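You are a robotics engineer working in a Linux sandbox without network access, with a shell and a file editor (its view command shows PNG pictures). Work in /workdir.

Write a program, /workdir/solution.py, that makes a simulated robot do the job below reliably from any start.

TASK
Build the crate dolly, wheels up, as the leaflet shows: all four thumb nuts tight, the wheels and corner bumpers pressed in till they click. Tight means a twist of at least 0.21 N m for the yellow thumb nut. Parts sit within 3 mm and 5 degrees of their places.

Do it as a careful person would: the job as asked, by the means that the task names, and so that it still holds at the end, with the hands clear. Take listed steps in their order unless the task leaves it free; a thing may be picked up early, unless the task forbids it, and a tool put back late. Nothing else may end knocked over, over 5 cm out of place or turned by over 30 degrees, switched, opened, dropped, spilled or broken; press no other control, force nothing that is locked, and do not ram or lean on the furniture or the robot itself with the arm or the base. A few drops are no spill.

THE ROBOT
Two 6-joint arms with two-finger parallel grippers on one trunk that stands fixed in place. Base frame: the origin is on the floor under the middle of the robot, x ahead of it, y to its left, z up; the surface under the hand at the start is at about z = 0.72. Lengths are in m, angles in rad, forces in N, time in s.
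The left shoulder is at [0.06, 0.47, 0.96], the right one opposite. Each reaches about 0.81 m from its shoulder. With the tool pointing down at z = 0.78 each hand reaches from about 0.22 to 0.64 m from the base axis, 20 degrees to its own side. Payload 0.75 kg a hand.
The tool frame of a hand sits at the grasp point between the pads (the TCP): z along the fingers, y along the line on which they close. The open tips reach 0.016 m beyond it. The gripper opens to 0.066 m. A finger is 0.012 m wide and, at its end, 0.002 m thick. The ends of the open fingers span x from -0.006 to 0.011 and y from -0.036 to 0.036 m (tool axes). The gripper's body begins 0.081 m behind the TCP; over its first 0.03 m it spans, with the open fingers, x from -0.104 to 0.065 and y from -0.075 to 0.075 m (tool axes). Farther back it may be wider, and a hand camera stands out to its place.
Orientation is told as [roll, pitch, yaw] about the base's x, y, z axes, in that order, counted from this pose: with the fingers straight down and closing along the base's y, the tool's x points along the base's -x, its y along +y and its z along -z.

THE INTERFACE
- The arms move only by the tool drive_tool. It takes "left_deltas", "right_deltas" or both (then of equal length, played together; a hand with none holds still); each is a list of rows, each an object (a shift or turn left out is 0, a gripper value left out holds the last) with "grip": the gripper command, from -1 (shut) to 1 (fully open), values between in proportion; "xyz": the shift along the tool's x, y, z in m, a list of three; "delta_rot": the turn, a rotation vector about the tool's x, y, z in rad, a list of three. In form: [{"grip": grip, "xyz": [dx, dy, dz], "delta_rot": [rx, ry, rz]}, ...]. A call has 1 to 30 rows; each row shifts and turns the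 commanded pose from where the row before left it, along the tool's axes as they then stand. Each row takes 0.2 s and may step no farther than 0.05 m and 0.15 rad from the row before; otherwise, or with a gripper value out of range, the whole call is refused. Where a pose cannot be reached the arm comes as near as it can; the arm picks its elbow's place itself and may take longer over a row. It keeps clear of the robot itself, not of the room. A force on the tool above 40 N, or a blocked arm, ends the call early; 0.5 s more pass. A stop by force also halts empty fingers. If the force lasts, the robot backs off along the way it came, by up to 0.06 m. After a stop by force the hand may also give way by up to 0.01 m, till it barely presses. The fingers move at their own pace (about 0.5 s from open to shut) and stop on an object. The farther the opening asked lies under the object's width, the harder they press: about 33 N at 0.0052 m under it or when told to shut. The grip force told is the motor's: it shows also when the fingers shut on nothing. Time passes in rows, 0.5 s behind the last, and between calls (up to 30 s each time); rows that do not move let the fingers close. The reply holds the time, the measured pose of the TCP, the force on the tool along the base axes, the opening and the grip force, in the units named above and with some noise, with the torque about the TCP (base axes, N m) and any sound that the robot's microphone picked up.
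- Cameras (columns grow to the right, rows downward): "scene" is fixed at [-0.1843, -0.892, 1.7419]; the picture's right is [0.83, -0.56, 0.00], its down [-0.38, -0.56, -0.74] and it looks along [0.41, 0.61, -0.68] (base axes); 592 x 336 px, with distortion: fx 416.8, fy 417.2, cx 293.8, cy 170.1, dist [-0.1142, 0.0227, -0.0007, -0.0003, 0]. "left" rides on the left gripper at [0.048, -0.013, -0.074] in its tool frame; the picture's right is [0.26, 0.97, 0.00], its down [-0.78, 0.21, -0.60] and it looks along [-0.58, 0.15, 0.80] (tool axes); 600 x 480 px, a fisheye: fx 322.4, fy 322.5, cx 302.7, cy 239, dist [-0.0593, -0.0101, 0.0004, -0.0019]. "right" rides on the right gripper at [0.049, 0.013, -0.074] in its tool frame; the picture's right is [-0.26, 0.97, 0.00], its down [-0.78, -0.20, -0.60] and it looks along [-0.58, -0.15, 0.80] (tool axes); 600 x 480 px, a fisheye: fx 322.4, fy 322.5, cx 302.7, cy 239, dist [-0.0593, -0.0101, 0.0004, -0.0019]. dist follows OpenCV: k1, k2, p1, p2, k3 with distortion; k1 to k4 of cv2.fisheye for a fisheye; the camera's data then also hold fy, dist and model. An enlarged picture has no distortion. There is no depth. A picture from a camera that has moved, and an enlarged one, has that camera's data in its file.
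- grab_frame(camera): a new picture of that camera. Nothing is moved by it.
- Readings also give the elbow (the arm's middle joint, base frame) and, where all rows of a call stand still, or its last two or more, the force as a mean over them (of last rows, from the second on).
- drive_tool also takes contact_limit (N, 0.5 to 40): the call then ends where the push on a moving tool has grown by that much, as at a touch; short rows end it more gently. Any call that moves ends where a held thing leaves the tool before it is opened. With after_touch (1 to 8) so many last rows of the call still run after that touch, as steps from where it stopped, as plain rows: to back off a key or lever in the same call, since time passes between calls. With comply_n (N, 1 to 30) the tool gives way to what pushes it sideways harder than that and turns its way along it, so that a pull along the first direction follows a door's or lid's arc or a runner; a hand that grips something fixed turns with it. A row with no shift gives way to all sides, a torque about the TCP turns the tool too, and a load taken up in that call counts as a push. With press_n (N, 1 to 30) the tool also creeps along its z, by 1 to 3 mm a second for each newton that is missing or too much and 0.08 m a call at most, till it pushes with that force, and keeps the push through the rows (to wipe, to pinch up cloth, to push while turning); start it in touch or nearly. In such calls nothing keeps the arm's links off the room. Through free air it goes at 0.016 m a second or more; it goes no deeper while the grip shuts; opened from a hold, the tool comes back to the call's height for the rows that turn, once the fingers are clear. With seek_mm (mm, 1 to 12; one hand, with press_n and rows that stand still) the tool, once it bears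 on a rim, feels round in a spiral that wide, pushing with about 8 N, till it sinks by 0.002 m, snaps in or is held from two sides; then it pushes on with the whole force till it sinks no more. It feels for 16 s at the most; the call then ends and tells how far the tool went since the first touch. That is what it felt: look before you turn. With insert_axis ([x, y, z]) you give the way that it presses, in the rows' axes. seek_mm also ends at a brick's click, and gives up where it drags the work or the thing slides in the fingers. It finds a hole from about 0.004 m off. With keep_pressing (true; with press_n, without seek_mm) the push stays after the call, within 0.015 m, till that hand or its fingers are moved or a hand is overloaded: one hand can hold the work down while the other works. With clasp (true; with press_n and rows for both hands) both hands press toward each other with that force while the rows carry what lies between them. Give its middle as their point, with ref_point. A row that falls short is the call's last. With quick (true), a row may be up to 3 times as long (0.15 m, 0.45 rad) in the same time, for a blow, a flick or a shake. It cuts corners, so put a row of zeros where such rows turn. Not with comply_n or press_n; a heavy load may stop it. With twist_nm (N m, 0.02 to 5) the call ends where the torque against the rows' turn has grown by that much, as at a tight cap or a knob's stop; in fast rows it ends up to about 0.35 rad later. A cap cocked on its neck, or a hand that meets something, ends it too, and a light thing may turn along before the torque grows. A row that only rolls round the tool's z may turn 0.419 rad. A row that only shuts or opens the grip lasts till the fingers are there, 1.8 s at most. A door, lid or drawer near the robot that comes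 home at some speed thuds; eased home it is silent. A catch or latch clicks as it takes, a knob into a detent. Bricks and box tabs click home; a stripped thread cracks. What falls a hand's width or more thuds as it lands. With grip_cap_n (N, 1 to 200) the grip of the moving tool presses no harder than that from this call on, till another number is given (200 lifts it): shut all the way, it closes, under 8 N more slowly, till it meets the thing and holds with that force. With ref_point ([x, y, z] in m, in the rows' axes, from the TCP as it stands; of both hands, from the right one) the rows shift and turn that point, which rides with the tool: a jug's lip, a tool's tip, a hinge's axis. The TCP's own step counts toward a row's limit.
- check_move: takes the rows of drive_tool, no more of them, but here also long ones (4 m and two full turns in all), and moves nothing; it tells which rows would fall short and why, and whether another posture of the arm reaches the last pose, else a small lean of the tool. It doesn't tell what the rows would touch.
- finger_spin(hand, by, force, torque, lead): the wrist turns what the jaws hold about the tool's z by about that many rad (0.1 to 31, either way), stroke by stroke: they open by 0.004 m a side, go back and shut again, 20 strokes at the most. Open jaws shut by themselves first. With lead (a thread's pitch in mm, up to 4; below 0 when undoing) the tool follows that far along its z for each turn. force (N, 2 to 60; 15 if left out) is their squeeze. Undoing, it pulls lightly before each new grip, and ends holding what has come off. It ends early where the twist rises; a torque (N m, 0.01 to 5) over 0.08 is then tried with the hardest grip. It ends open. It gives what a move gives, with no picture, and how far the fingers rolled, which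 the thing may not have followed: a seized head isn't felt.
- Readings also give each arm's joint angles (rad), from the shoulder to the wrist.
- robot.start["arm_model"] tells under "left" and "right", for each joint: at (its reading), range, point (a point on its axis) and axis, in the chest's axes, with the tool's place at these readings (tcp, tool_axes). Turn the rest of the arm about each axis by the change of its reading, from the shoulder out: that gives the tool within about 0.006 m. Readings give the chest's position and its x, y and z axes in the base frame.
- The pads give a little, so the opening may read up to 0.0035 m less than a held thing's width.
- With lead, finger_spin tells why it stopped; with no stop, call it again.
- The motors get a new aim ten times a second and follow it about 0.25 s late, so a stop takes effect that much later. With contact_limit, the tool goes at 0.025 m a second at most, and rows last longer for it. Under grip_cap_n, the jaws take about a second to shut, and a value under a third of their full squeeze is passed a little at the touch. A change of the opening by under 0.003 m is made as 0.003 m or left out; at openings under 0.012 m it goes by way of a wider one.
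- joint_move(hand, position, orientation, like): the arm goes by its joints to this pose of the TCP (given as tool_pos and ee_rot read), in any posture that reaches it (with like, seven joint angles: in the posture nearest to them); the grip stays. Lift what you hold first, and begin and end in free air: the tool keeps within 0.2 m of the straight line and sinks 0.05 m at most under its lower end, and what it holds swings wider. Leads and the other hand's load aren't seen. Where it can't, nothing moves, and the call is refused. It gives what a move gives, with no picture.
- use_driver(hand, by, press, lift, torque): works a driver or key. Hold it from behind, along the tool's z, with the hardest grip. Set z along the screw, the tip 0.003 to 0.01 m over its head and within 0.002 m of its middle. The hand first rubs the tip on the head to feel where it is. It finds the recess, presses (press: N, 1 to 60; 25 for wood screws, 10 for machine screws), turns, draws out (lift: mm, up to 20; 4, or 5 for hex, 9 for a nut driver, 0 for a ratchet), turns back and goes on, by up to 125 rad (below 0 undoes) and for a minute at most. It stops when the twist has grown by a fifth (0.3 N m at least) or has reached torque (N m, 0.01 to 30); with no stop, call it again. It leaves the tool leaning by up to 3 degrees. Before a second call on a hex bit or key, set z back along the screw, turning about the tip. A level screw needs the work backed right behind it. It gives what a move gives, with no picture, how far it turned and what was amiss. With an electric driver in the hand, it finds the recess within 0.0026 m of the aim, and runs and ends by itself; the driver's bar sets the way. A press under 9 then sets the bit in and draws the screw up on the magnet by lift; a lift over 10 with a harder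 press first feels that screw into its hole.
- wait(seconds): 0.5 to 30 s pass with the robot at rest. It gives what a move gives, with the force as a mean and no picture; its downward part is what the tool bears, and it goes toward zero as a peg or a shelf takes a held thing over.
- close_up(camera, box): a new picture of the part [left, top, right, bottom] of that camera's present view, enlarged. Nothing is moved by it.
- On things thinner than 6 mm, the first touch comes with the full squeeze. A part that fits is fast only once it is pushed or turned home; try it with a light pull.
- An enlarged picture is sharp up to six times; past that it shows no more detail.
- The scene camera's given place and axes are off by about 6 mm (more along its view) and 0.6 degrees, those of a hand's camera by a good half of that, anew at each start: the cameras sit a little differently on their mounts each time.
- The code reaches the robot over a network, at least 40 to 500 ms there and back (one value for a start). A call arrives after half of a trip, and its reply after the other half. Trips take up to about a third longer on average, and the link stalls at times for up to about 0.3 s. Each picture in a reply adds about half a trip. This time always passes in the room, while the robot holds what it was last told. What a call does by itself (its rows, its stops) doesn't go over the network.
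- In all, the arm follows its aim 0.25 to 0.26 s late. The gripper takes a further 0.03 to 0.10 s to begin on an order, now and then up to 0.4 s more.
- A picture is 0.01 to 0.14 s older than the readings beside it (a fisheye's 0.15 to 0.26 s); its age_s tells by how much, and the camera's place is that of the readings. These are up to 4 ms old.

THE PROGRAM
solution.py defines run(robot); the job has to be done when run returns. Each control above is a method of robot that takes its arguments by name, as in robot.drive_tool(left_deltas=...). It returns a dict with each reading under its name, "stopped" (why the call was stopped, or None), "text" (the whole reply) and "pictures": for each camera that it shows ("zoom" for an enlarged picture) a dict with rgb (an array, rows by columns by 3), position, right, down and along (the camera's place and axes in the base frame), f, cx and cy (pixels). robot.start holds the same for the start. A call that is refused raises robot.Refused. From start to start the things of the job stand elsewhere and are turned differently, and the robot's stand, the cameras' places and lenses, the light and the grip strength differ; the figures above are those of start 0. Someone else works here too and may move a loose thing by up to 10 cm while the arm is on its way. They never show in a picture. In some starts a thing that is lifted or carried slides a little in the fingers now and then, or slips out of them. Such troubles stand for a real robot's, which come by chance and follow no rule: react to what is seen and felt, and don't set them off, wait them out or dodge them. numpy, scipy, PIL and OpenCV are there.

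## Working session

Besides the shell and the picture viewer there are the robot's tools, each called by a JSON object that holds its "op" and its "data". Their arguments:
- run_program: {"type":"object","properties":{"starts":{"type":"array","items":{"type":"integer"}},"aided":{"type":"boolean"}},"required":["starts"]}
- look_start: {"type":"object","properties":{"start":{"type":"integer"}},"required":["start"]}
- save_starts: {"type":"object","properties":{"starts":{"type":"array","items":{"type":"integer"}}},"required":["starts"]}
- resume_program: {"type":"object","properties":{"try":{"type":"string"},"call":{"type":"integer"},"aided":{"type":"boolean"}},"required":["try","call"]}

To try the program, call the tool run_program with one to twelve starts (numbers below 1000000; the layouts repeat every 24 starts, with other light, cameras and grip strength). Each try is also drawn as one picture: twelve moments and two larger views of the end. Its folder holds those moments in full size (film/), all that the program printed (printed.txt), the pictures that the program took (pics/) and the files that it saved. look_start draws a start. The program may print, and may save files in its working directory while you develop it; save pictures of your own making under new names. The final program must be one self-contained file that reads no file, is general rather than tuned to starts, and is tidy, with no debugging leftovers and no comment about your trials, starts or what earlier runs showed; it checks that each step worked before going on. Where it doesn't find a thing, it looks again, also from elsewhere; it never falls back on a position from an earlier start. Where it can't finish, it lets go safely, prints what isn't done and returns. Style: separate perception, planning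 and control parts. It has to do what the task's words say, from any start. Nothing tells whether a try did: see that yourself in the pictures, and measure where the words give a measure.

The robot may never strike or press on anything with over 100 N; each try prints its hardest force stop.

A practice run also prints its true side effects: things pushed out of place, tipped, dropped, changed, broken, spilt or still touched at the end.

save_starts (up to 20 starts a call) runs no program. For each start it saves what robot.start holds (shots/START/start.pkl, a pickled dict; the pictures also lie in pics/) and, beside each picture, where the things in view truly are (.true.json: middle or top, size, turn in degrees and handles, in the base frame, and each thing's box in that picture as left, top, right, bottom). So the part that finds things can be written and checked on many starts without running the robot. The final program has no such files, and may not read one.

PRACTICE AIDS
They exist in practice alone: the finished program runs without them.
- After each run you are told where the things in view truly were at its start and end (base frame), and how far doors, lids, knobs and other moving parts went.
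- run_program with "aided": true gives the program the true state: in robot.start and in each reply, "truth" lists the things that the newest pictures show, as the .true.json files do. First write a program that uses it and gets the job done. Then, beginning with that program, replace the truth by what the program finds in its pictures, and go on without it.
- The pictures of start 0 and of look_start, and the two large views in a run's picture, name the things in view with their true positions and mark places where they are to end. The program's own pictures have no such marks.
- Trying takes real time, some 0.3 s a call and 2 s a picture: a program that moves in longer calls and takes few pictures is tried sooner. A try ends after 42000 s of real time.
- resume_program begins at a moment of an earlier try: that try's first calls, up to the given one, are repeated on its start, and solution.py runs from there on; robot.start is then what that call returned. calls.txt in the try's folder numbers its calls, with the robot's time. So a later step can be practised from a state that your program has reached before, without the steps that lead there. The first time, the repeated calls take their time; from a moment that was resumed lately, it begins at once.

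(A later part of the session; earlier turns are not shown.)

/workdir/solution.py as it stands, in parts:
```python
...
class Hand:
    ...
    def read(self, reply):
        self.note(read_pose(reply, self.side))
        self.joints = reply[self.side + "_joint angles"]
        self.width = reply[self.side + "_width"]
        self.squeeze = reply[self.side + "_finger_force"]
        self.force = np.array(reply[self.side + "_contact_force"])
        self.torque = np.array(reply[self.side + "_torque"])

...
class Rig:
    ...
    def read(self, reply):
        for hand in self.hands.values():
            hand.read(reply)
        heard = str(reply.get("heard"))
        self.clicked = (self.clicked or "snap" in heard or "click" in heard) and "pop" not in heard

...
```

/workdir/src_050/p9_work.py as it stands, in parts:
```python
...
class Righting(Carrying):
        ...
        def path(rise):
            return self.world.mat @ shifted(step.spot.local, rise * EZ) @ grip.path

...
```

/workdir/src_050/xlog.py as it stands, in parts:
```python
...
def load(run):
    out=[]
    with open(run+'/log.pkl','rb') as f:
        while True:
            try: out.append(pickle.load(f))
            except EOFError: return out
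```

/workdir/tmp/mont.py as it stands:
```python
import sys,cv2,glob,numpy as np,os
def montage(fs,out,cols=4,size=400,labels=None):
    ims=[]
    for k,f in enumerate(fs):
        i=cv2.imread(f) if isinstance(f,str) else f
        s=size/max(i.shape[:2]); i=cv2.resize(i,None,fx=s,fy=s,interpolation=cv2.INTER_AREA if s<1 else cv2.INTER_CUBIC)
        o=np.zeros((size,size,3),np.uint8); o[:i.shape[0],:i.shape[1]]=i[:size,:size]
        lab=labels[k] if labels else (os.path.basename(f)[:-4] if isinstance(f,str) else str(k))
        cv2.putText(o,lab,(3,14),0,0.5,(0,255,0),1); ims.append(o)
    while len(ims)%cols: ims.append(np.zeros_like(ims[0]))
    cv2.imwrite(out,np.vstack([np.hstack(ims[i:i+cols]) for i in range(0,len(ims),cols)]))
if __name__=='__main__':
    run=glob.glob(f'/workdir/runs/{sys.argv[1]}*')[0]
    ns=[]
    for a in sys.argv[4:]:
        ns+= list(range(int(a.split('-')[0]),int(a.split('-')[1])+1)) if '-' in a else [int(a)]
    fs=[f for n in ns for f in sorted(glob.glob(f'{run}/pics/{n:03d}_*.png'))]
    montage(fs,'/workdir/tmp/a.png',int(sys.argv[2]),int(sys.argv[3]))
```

View /workdir/tmp/a.png

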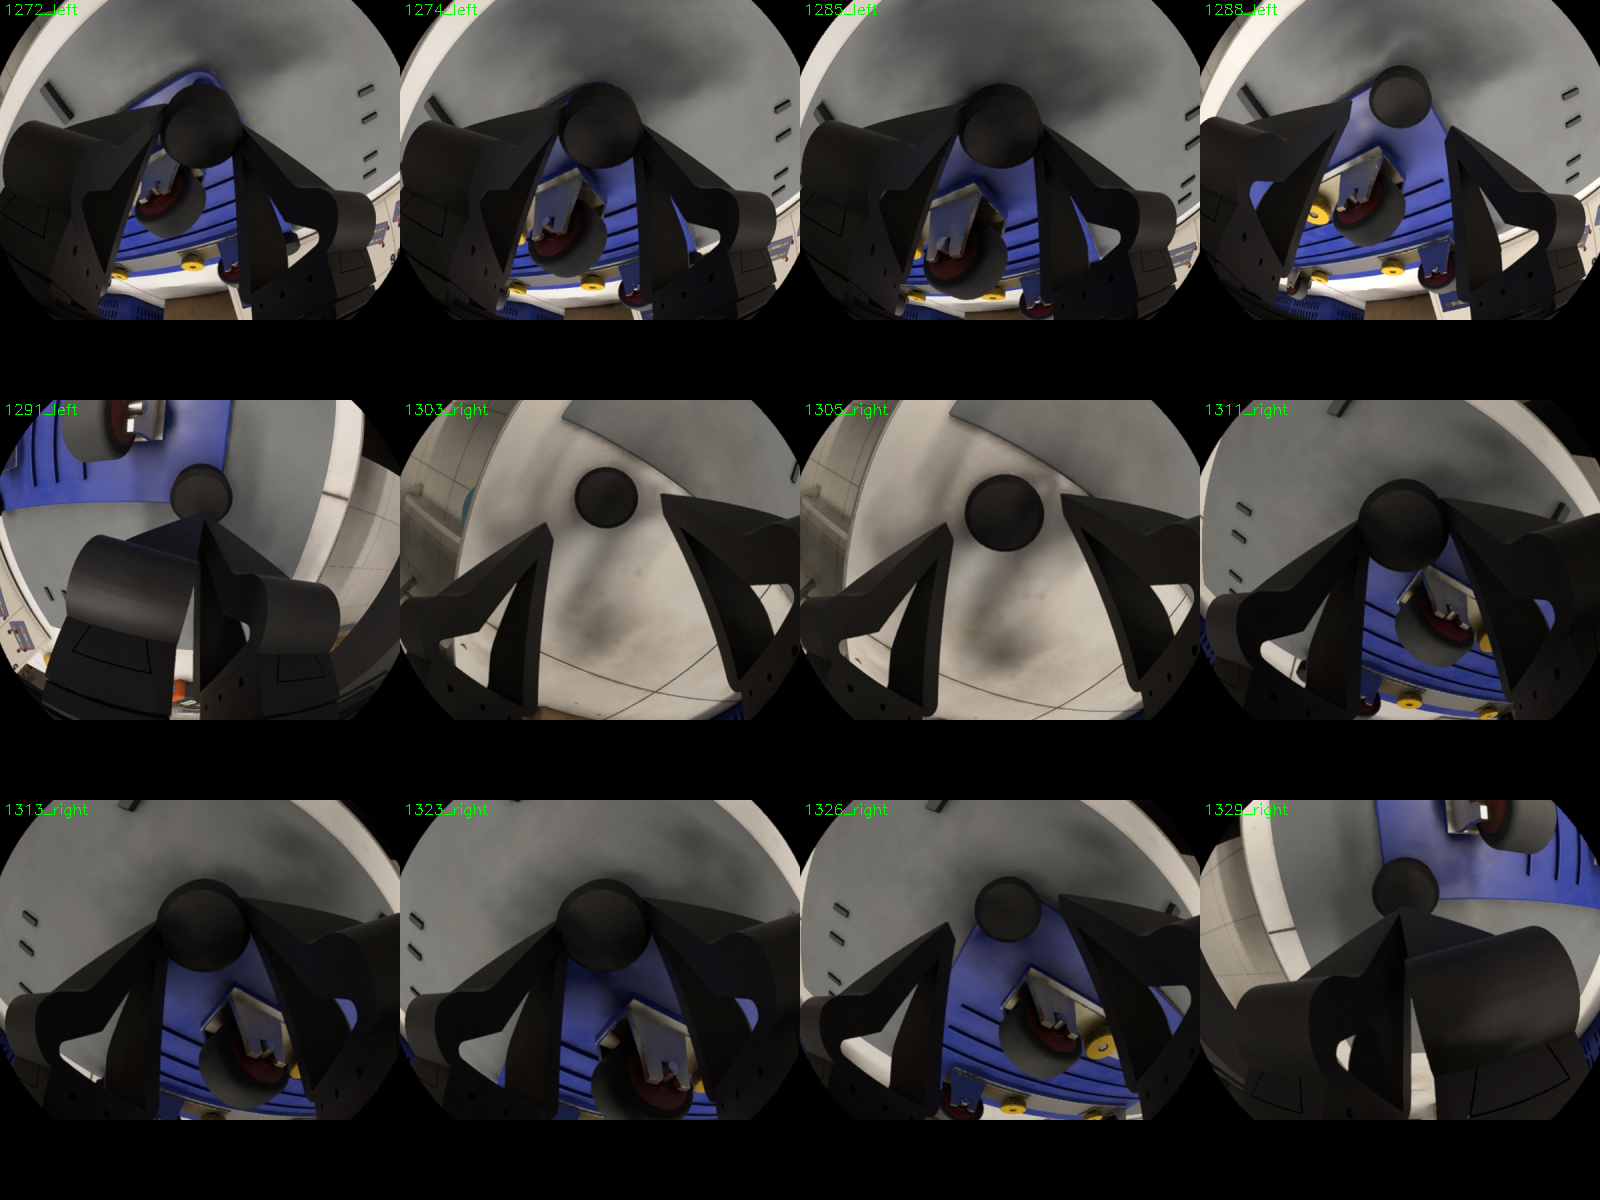

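View /workdir/tmp/b.png

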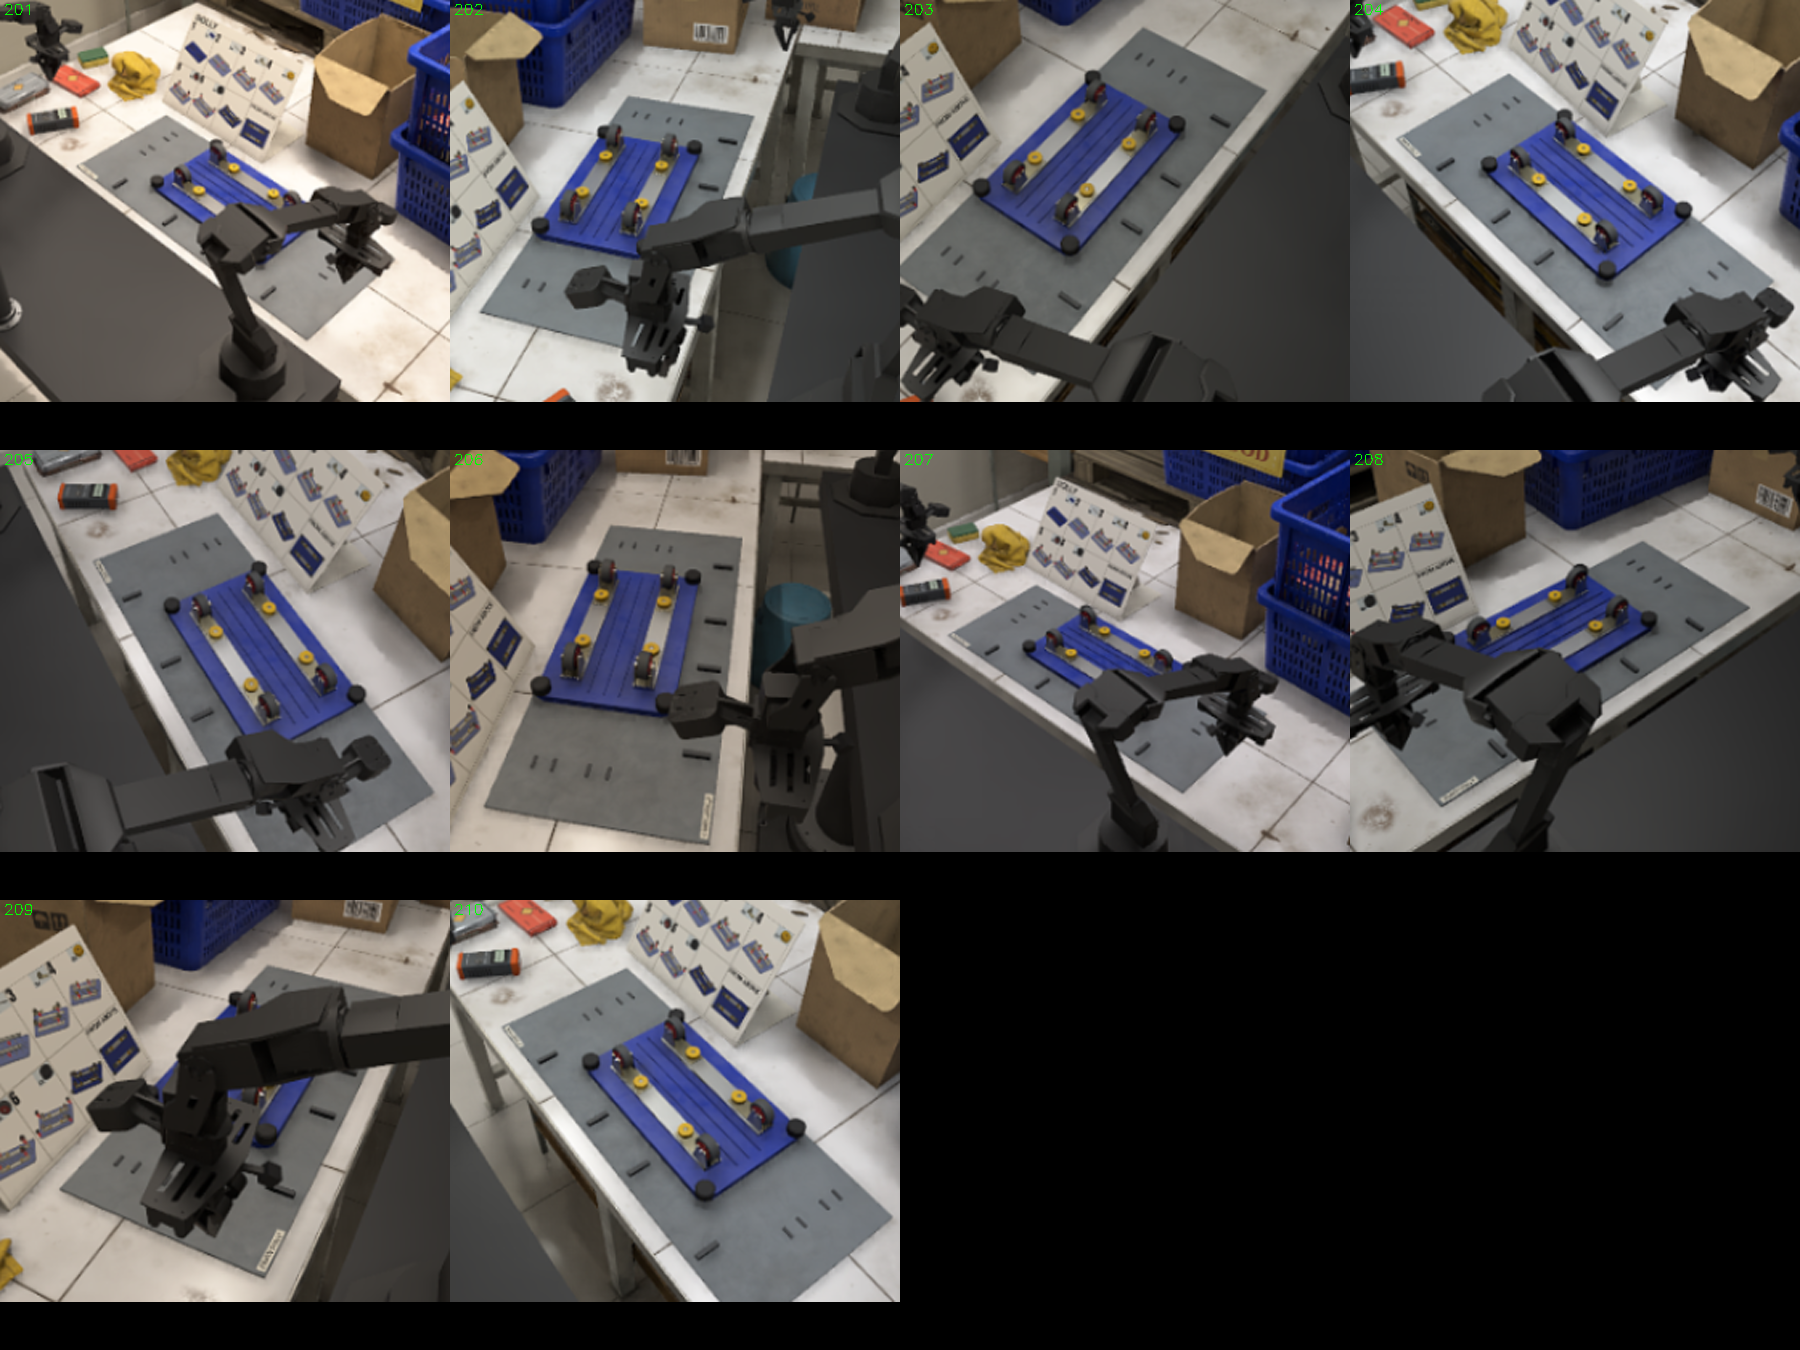

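```bash
cd /workdir/tmp && cat > corners.py <<'E'
import glob,os,cv2,json,numpy as np
from mont import montage
def pics(n):
    fs=[f for f in glob.glob(f'/workdir/runs/050_start{n}/pics/*.png') if f.endswith(('left.png','right.png'))]
    return sorted(fs,key=lambda f:int(os.path.basename(f).split('_')[0]))
def num(f): return int(os.path.basename(f).split('_')[0])
def cam(f): return json.load(open(f[:-4]+'.json'))
ims=[];labs=[]
for n in (201,202,205,206,207,208,209):
    fs=pics(n)[-110:]
    got=[]
    for a,b in zip(fs,fs[1:]):
        if a.split('_')[-1]!=b.split('_')[-1] or num(b)-num(a)>6: continue
        i=cv2.imread(b).astype(float)
        left=b.endswith('left.png')
        p=i[215:300,170:270] if left else i[215:300,345:440]
        q=i[200:240,295:320]
        j=cv2.imread(a).astype(float)
        blue=lambda m:((m[...,0]>m[...,2]*1.5+10)).mean()
        if blue(i[240:420,200:400])<0.02 and p.mean()<75 and q.mean()<60 and blue(i[:170])>0.05 and blue(j[200:400,220:380])>0.1:
            got.append((a,b))
    print(n,[(os.path.basename(a),num(b)) for a,b in got])
    got=got[-4:]
    for a,b in got:
        ims.append(cv2.imread(a)[40:440,100:500]);labs.append(f'{n} '+os.path.basename(a)[:-4])
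    while len(ims)%4: ims.append(np.zeros((400,400,3),np.uint8));labs.append('')
montage(ims,'a.png',8,240,labs)
E
python3 corners.py
```

```text
201 [('1161_right.png', 1164), ('1288_left.png', 1291), ('1326_right.png', 1329)]
202 [('1262_right.png', 1265), ('1304_left.png', 1307), ('1382_right.png', 1385)]
205 [('1072_right.png', 1076), ('1118_left.png', 1122), ('1186_left.png', 1189), ('1220_right.png', 1223)]
206 [('1294_left.png', 1298), ('1398_right.png', 1401)]
207 [('1059_right.png', 1062), ('1100_left.png', 1105), ('1191_right.png', 1195)]
208 [('1150_right.png', 1153), ('1188_left.png', 1191), ('1252_right.png', 1255), ('1292_left.png', 1295)]
209 [('1252_left.png', 1256), ('1288_right.png', 1292), ('1441_left.png', 1446)]
```

View /workdir/tmp/a.png

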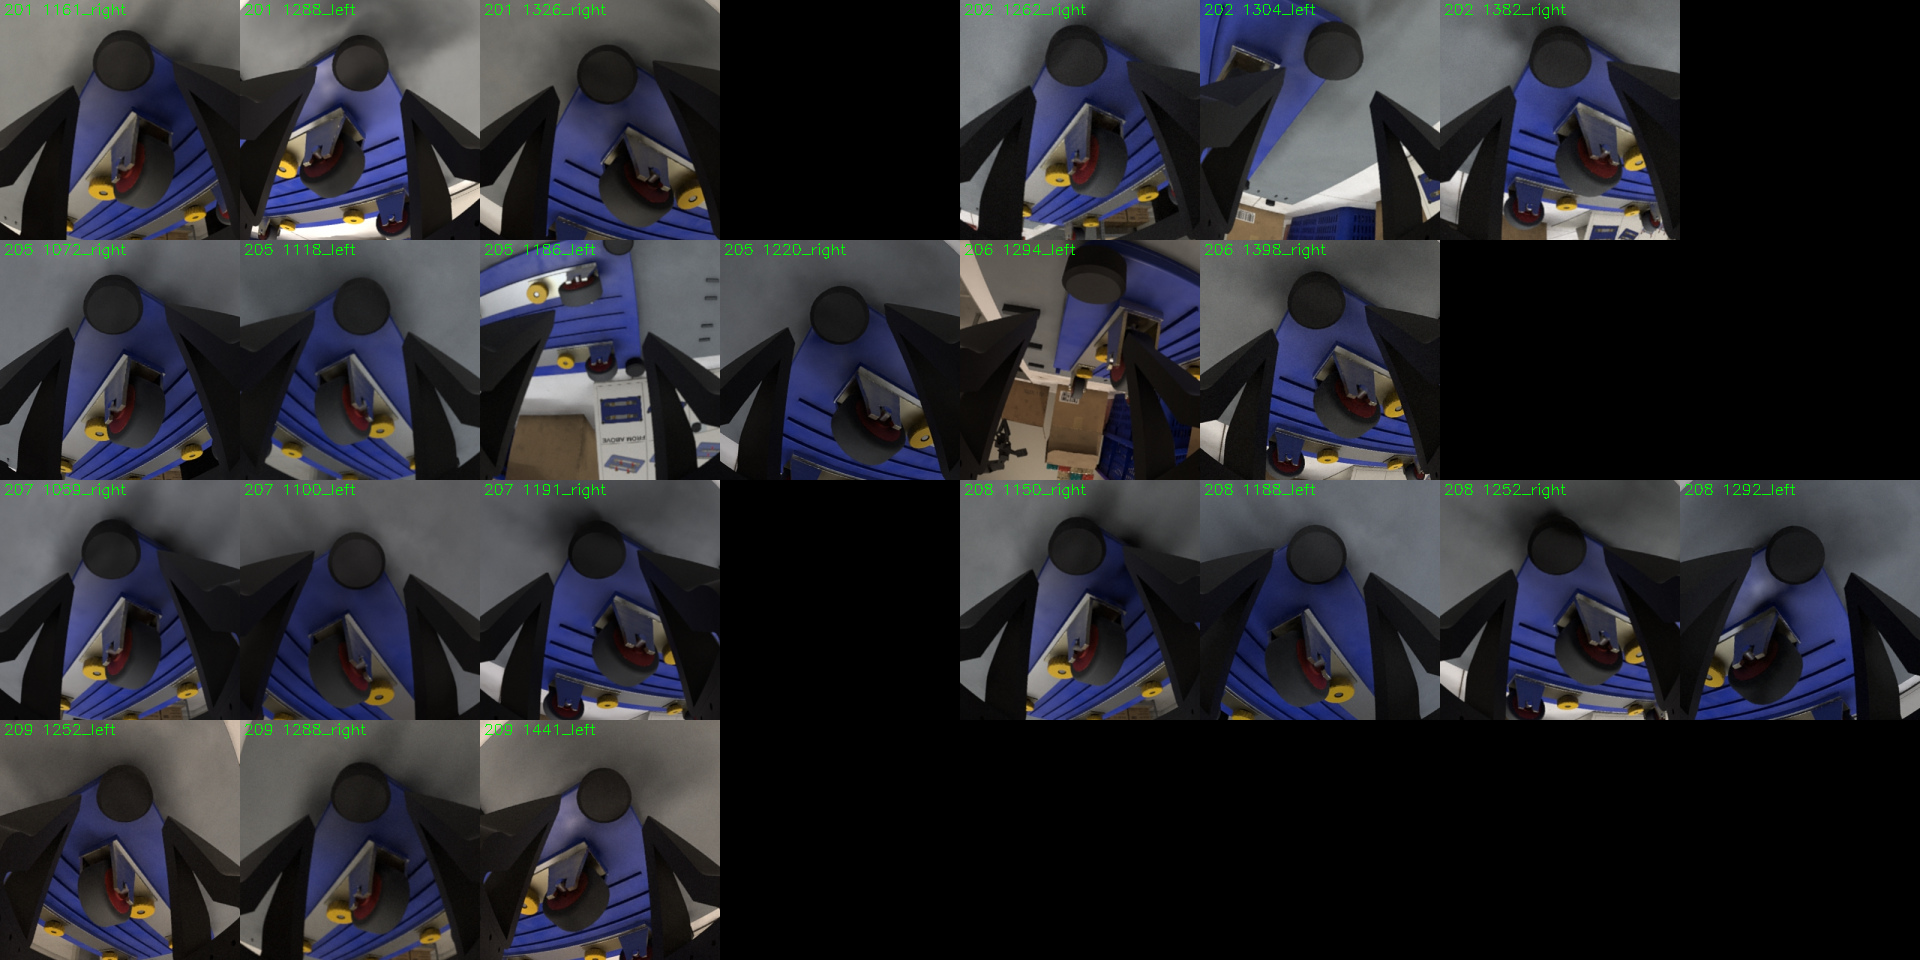

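```bash
cd /workdir/tmp && python3 -c "
import glob,os
from mont import montage
num=lambda f:int(os.path.basename(f).split('_')[0])
r=sorted(glob.glob('/workdir/runs/050_start209/pics/*right.png'),key=num)[-3:]
l=sorted(glob.glob('/workdir/runs/050_start202/pics/*left.png'),key=num)[-3:]
montage(l+r,'a.png',3,450,['202 '+os.path.basename(f) for f in l]+['209 '+os.path.basename(f) for f in r])
"; cd /workdir && python3 -c "import ast;ast.parse(open('solution.py').read());print('parses')" && grep -nE "open\(|imread|imwrite|pickle|\"truth\"|'truth'" solution.py
```

```text
parses
```

View /workdir/tmp/a.png

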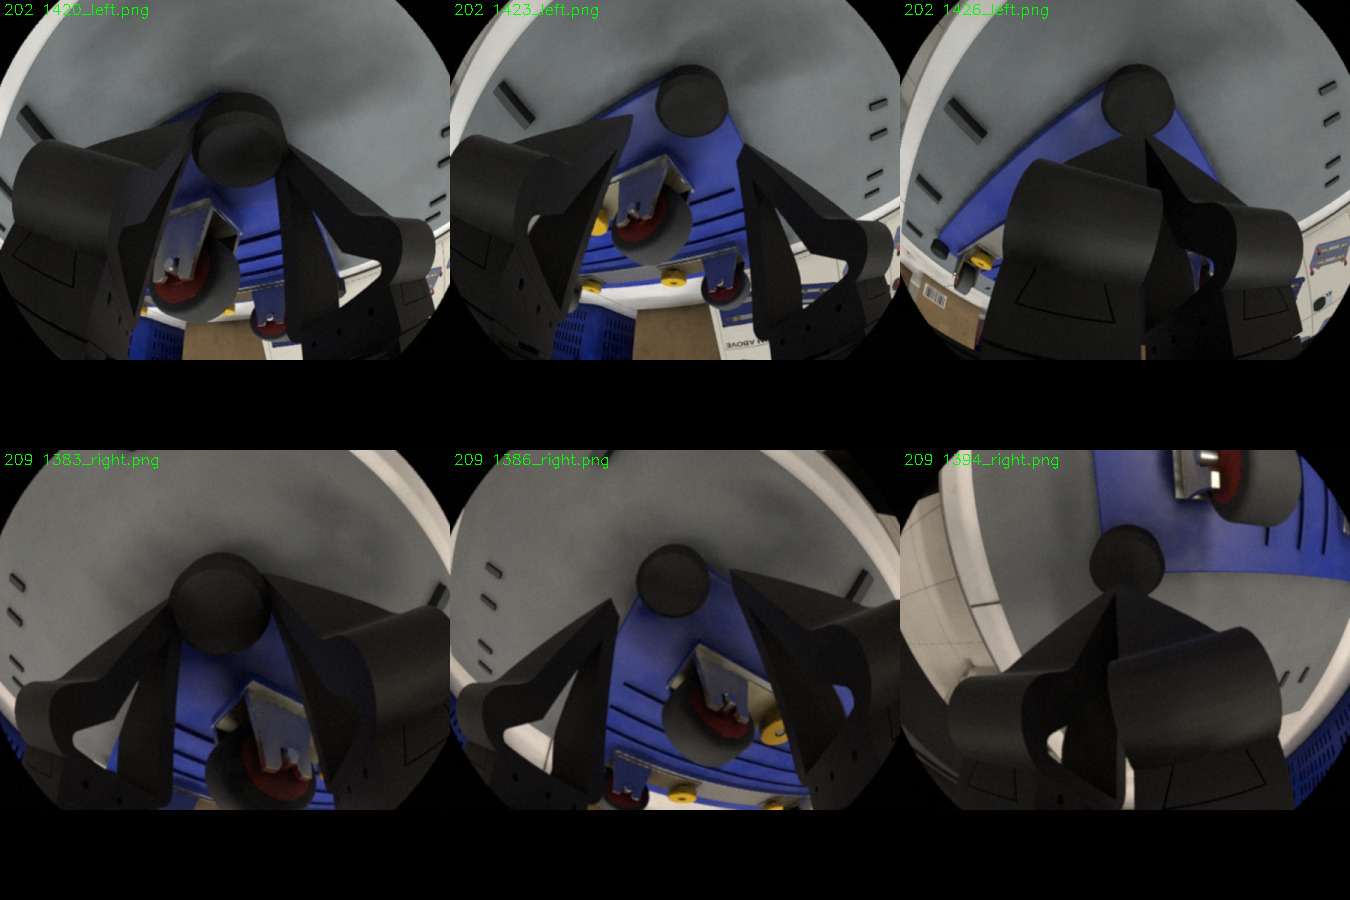

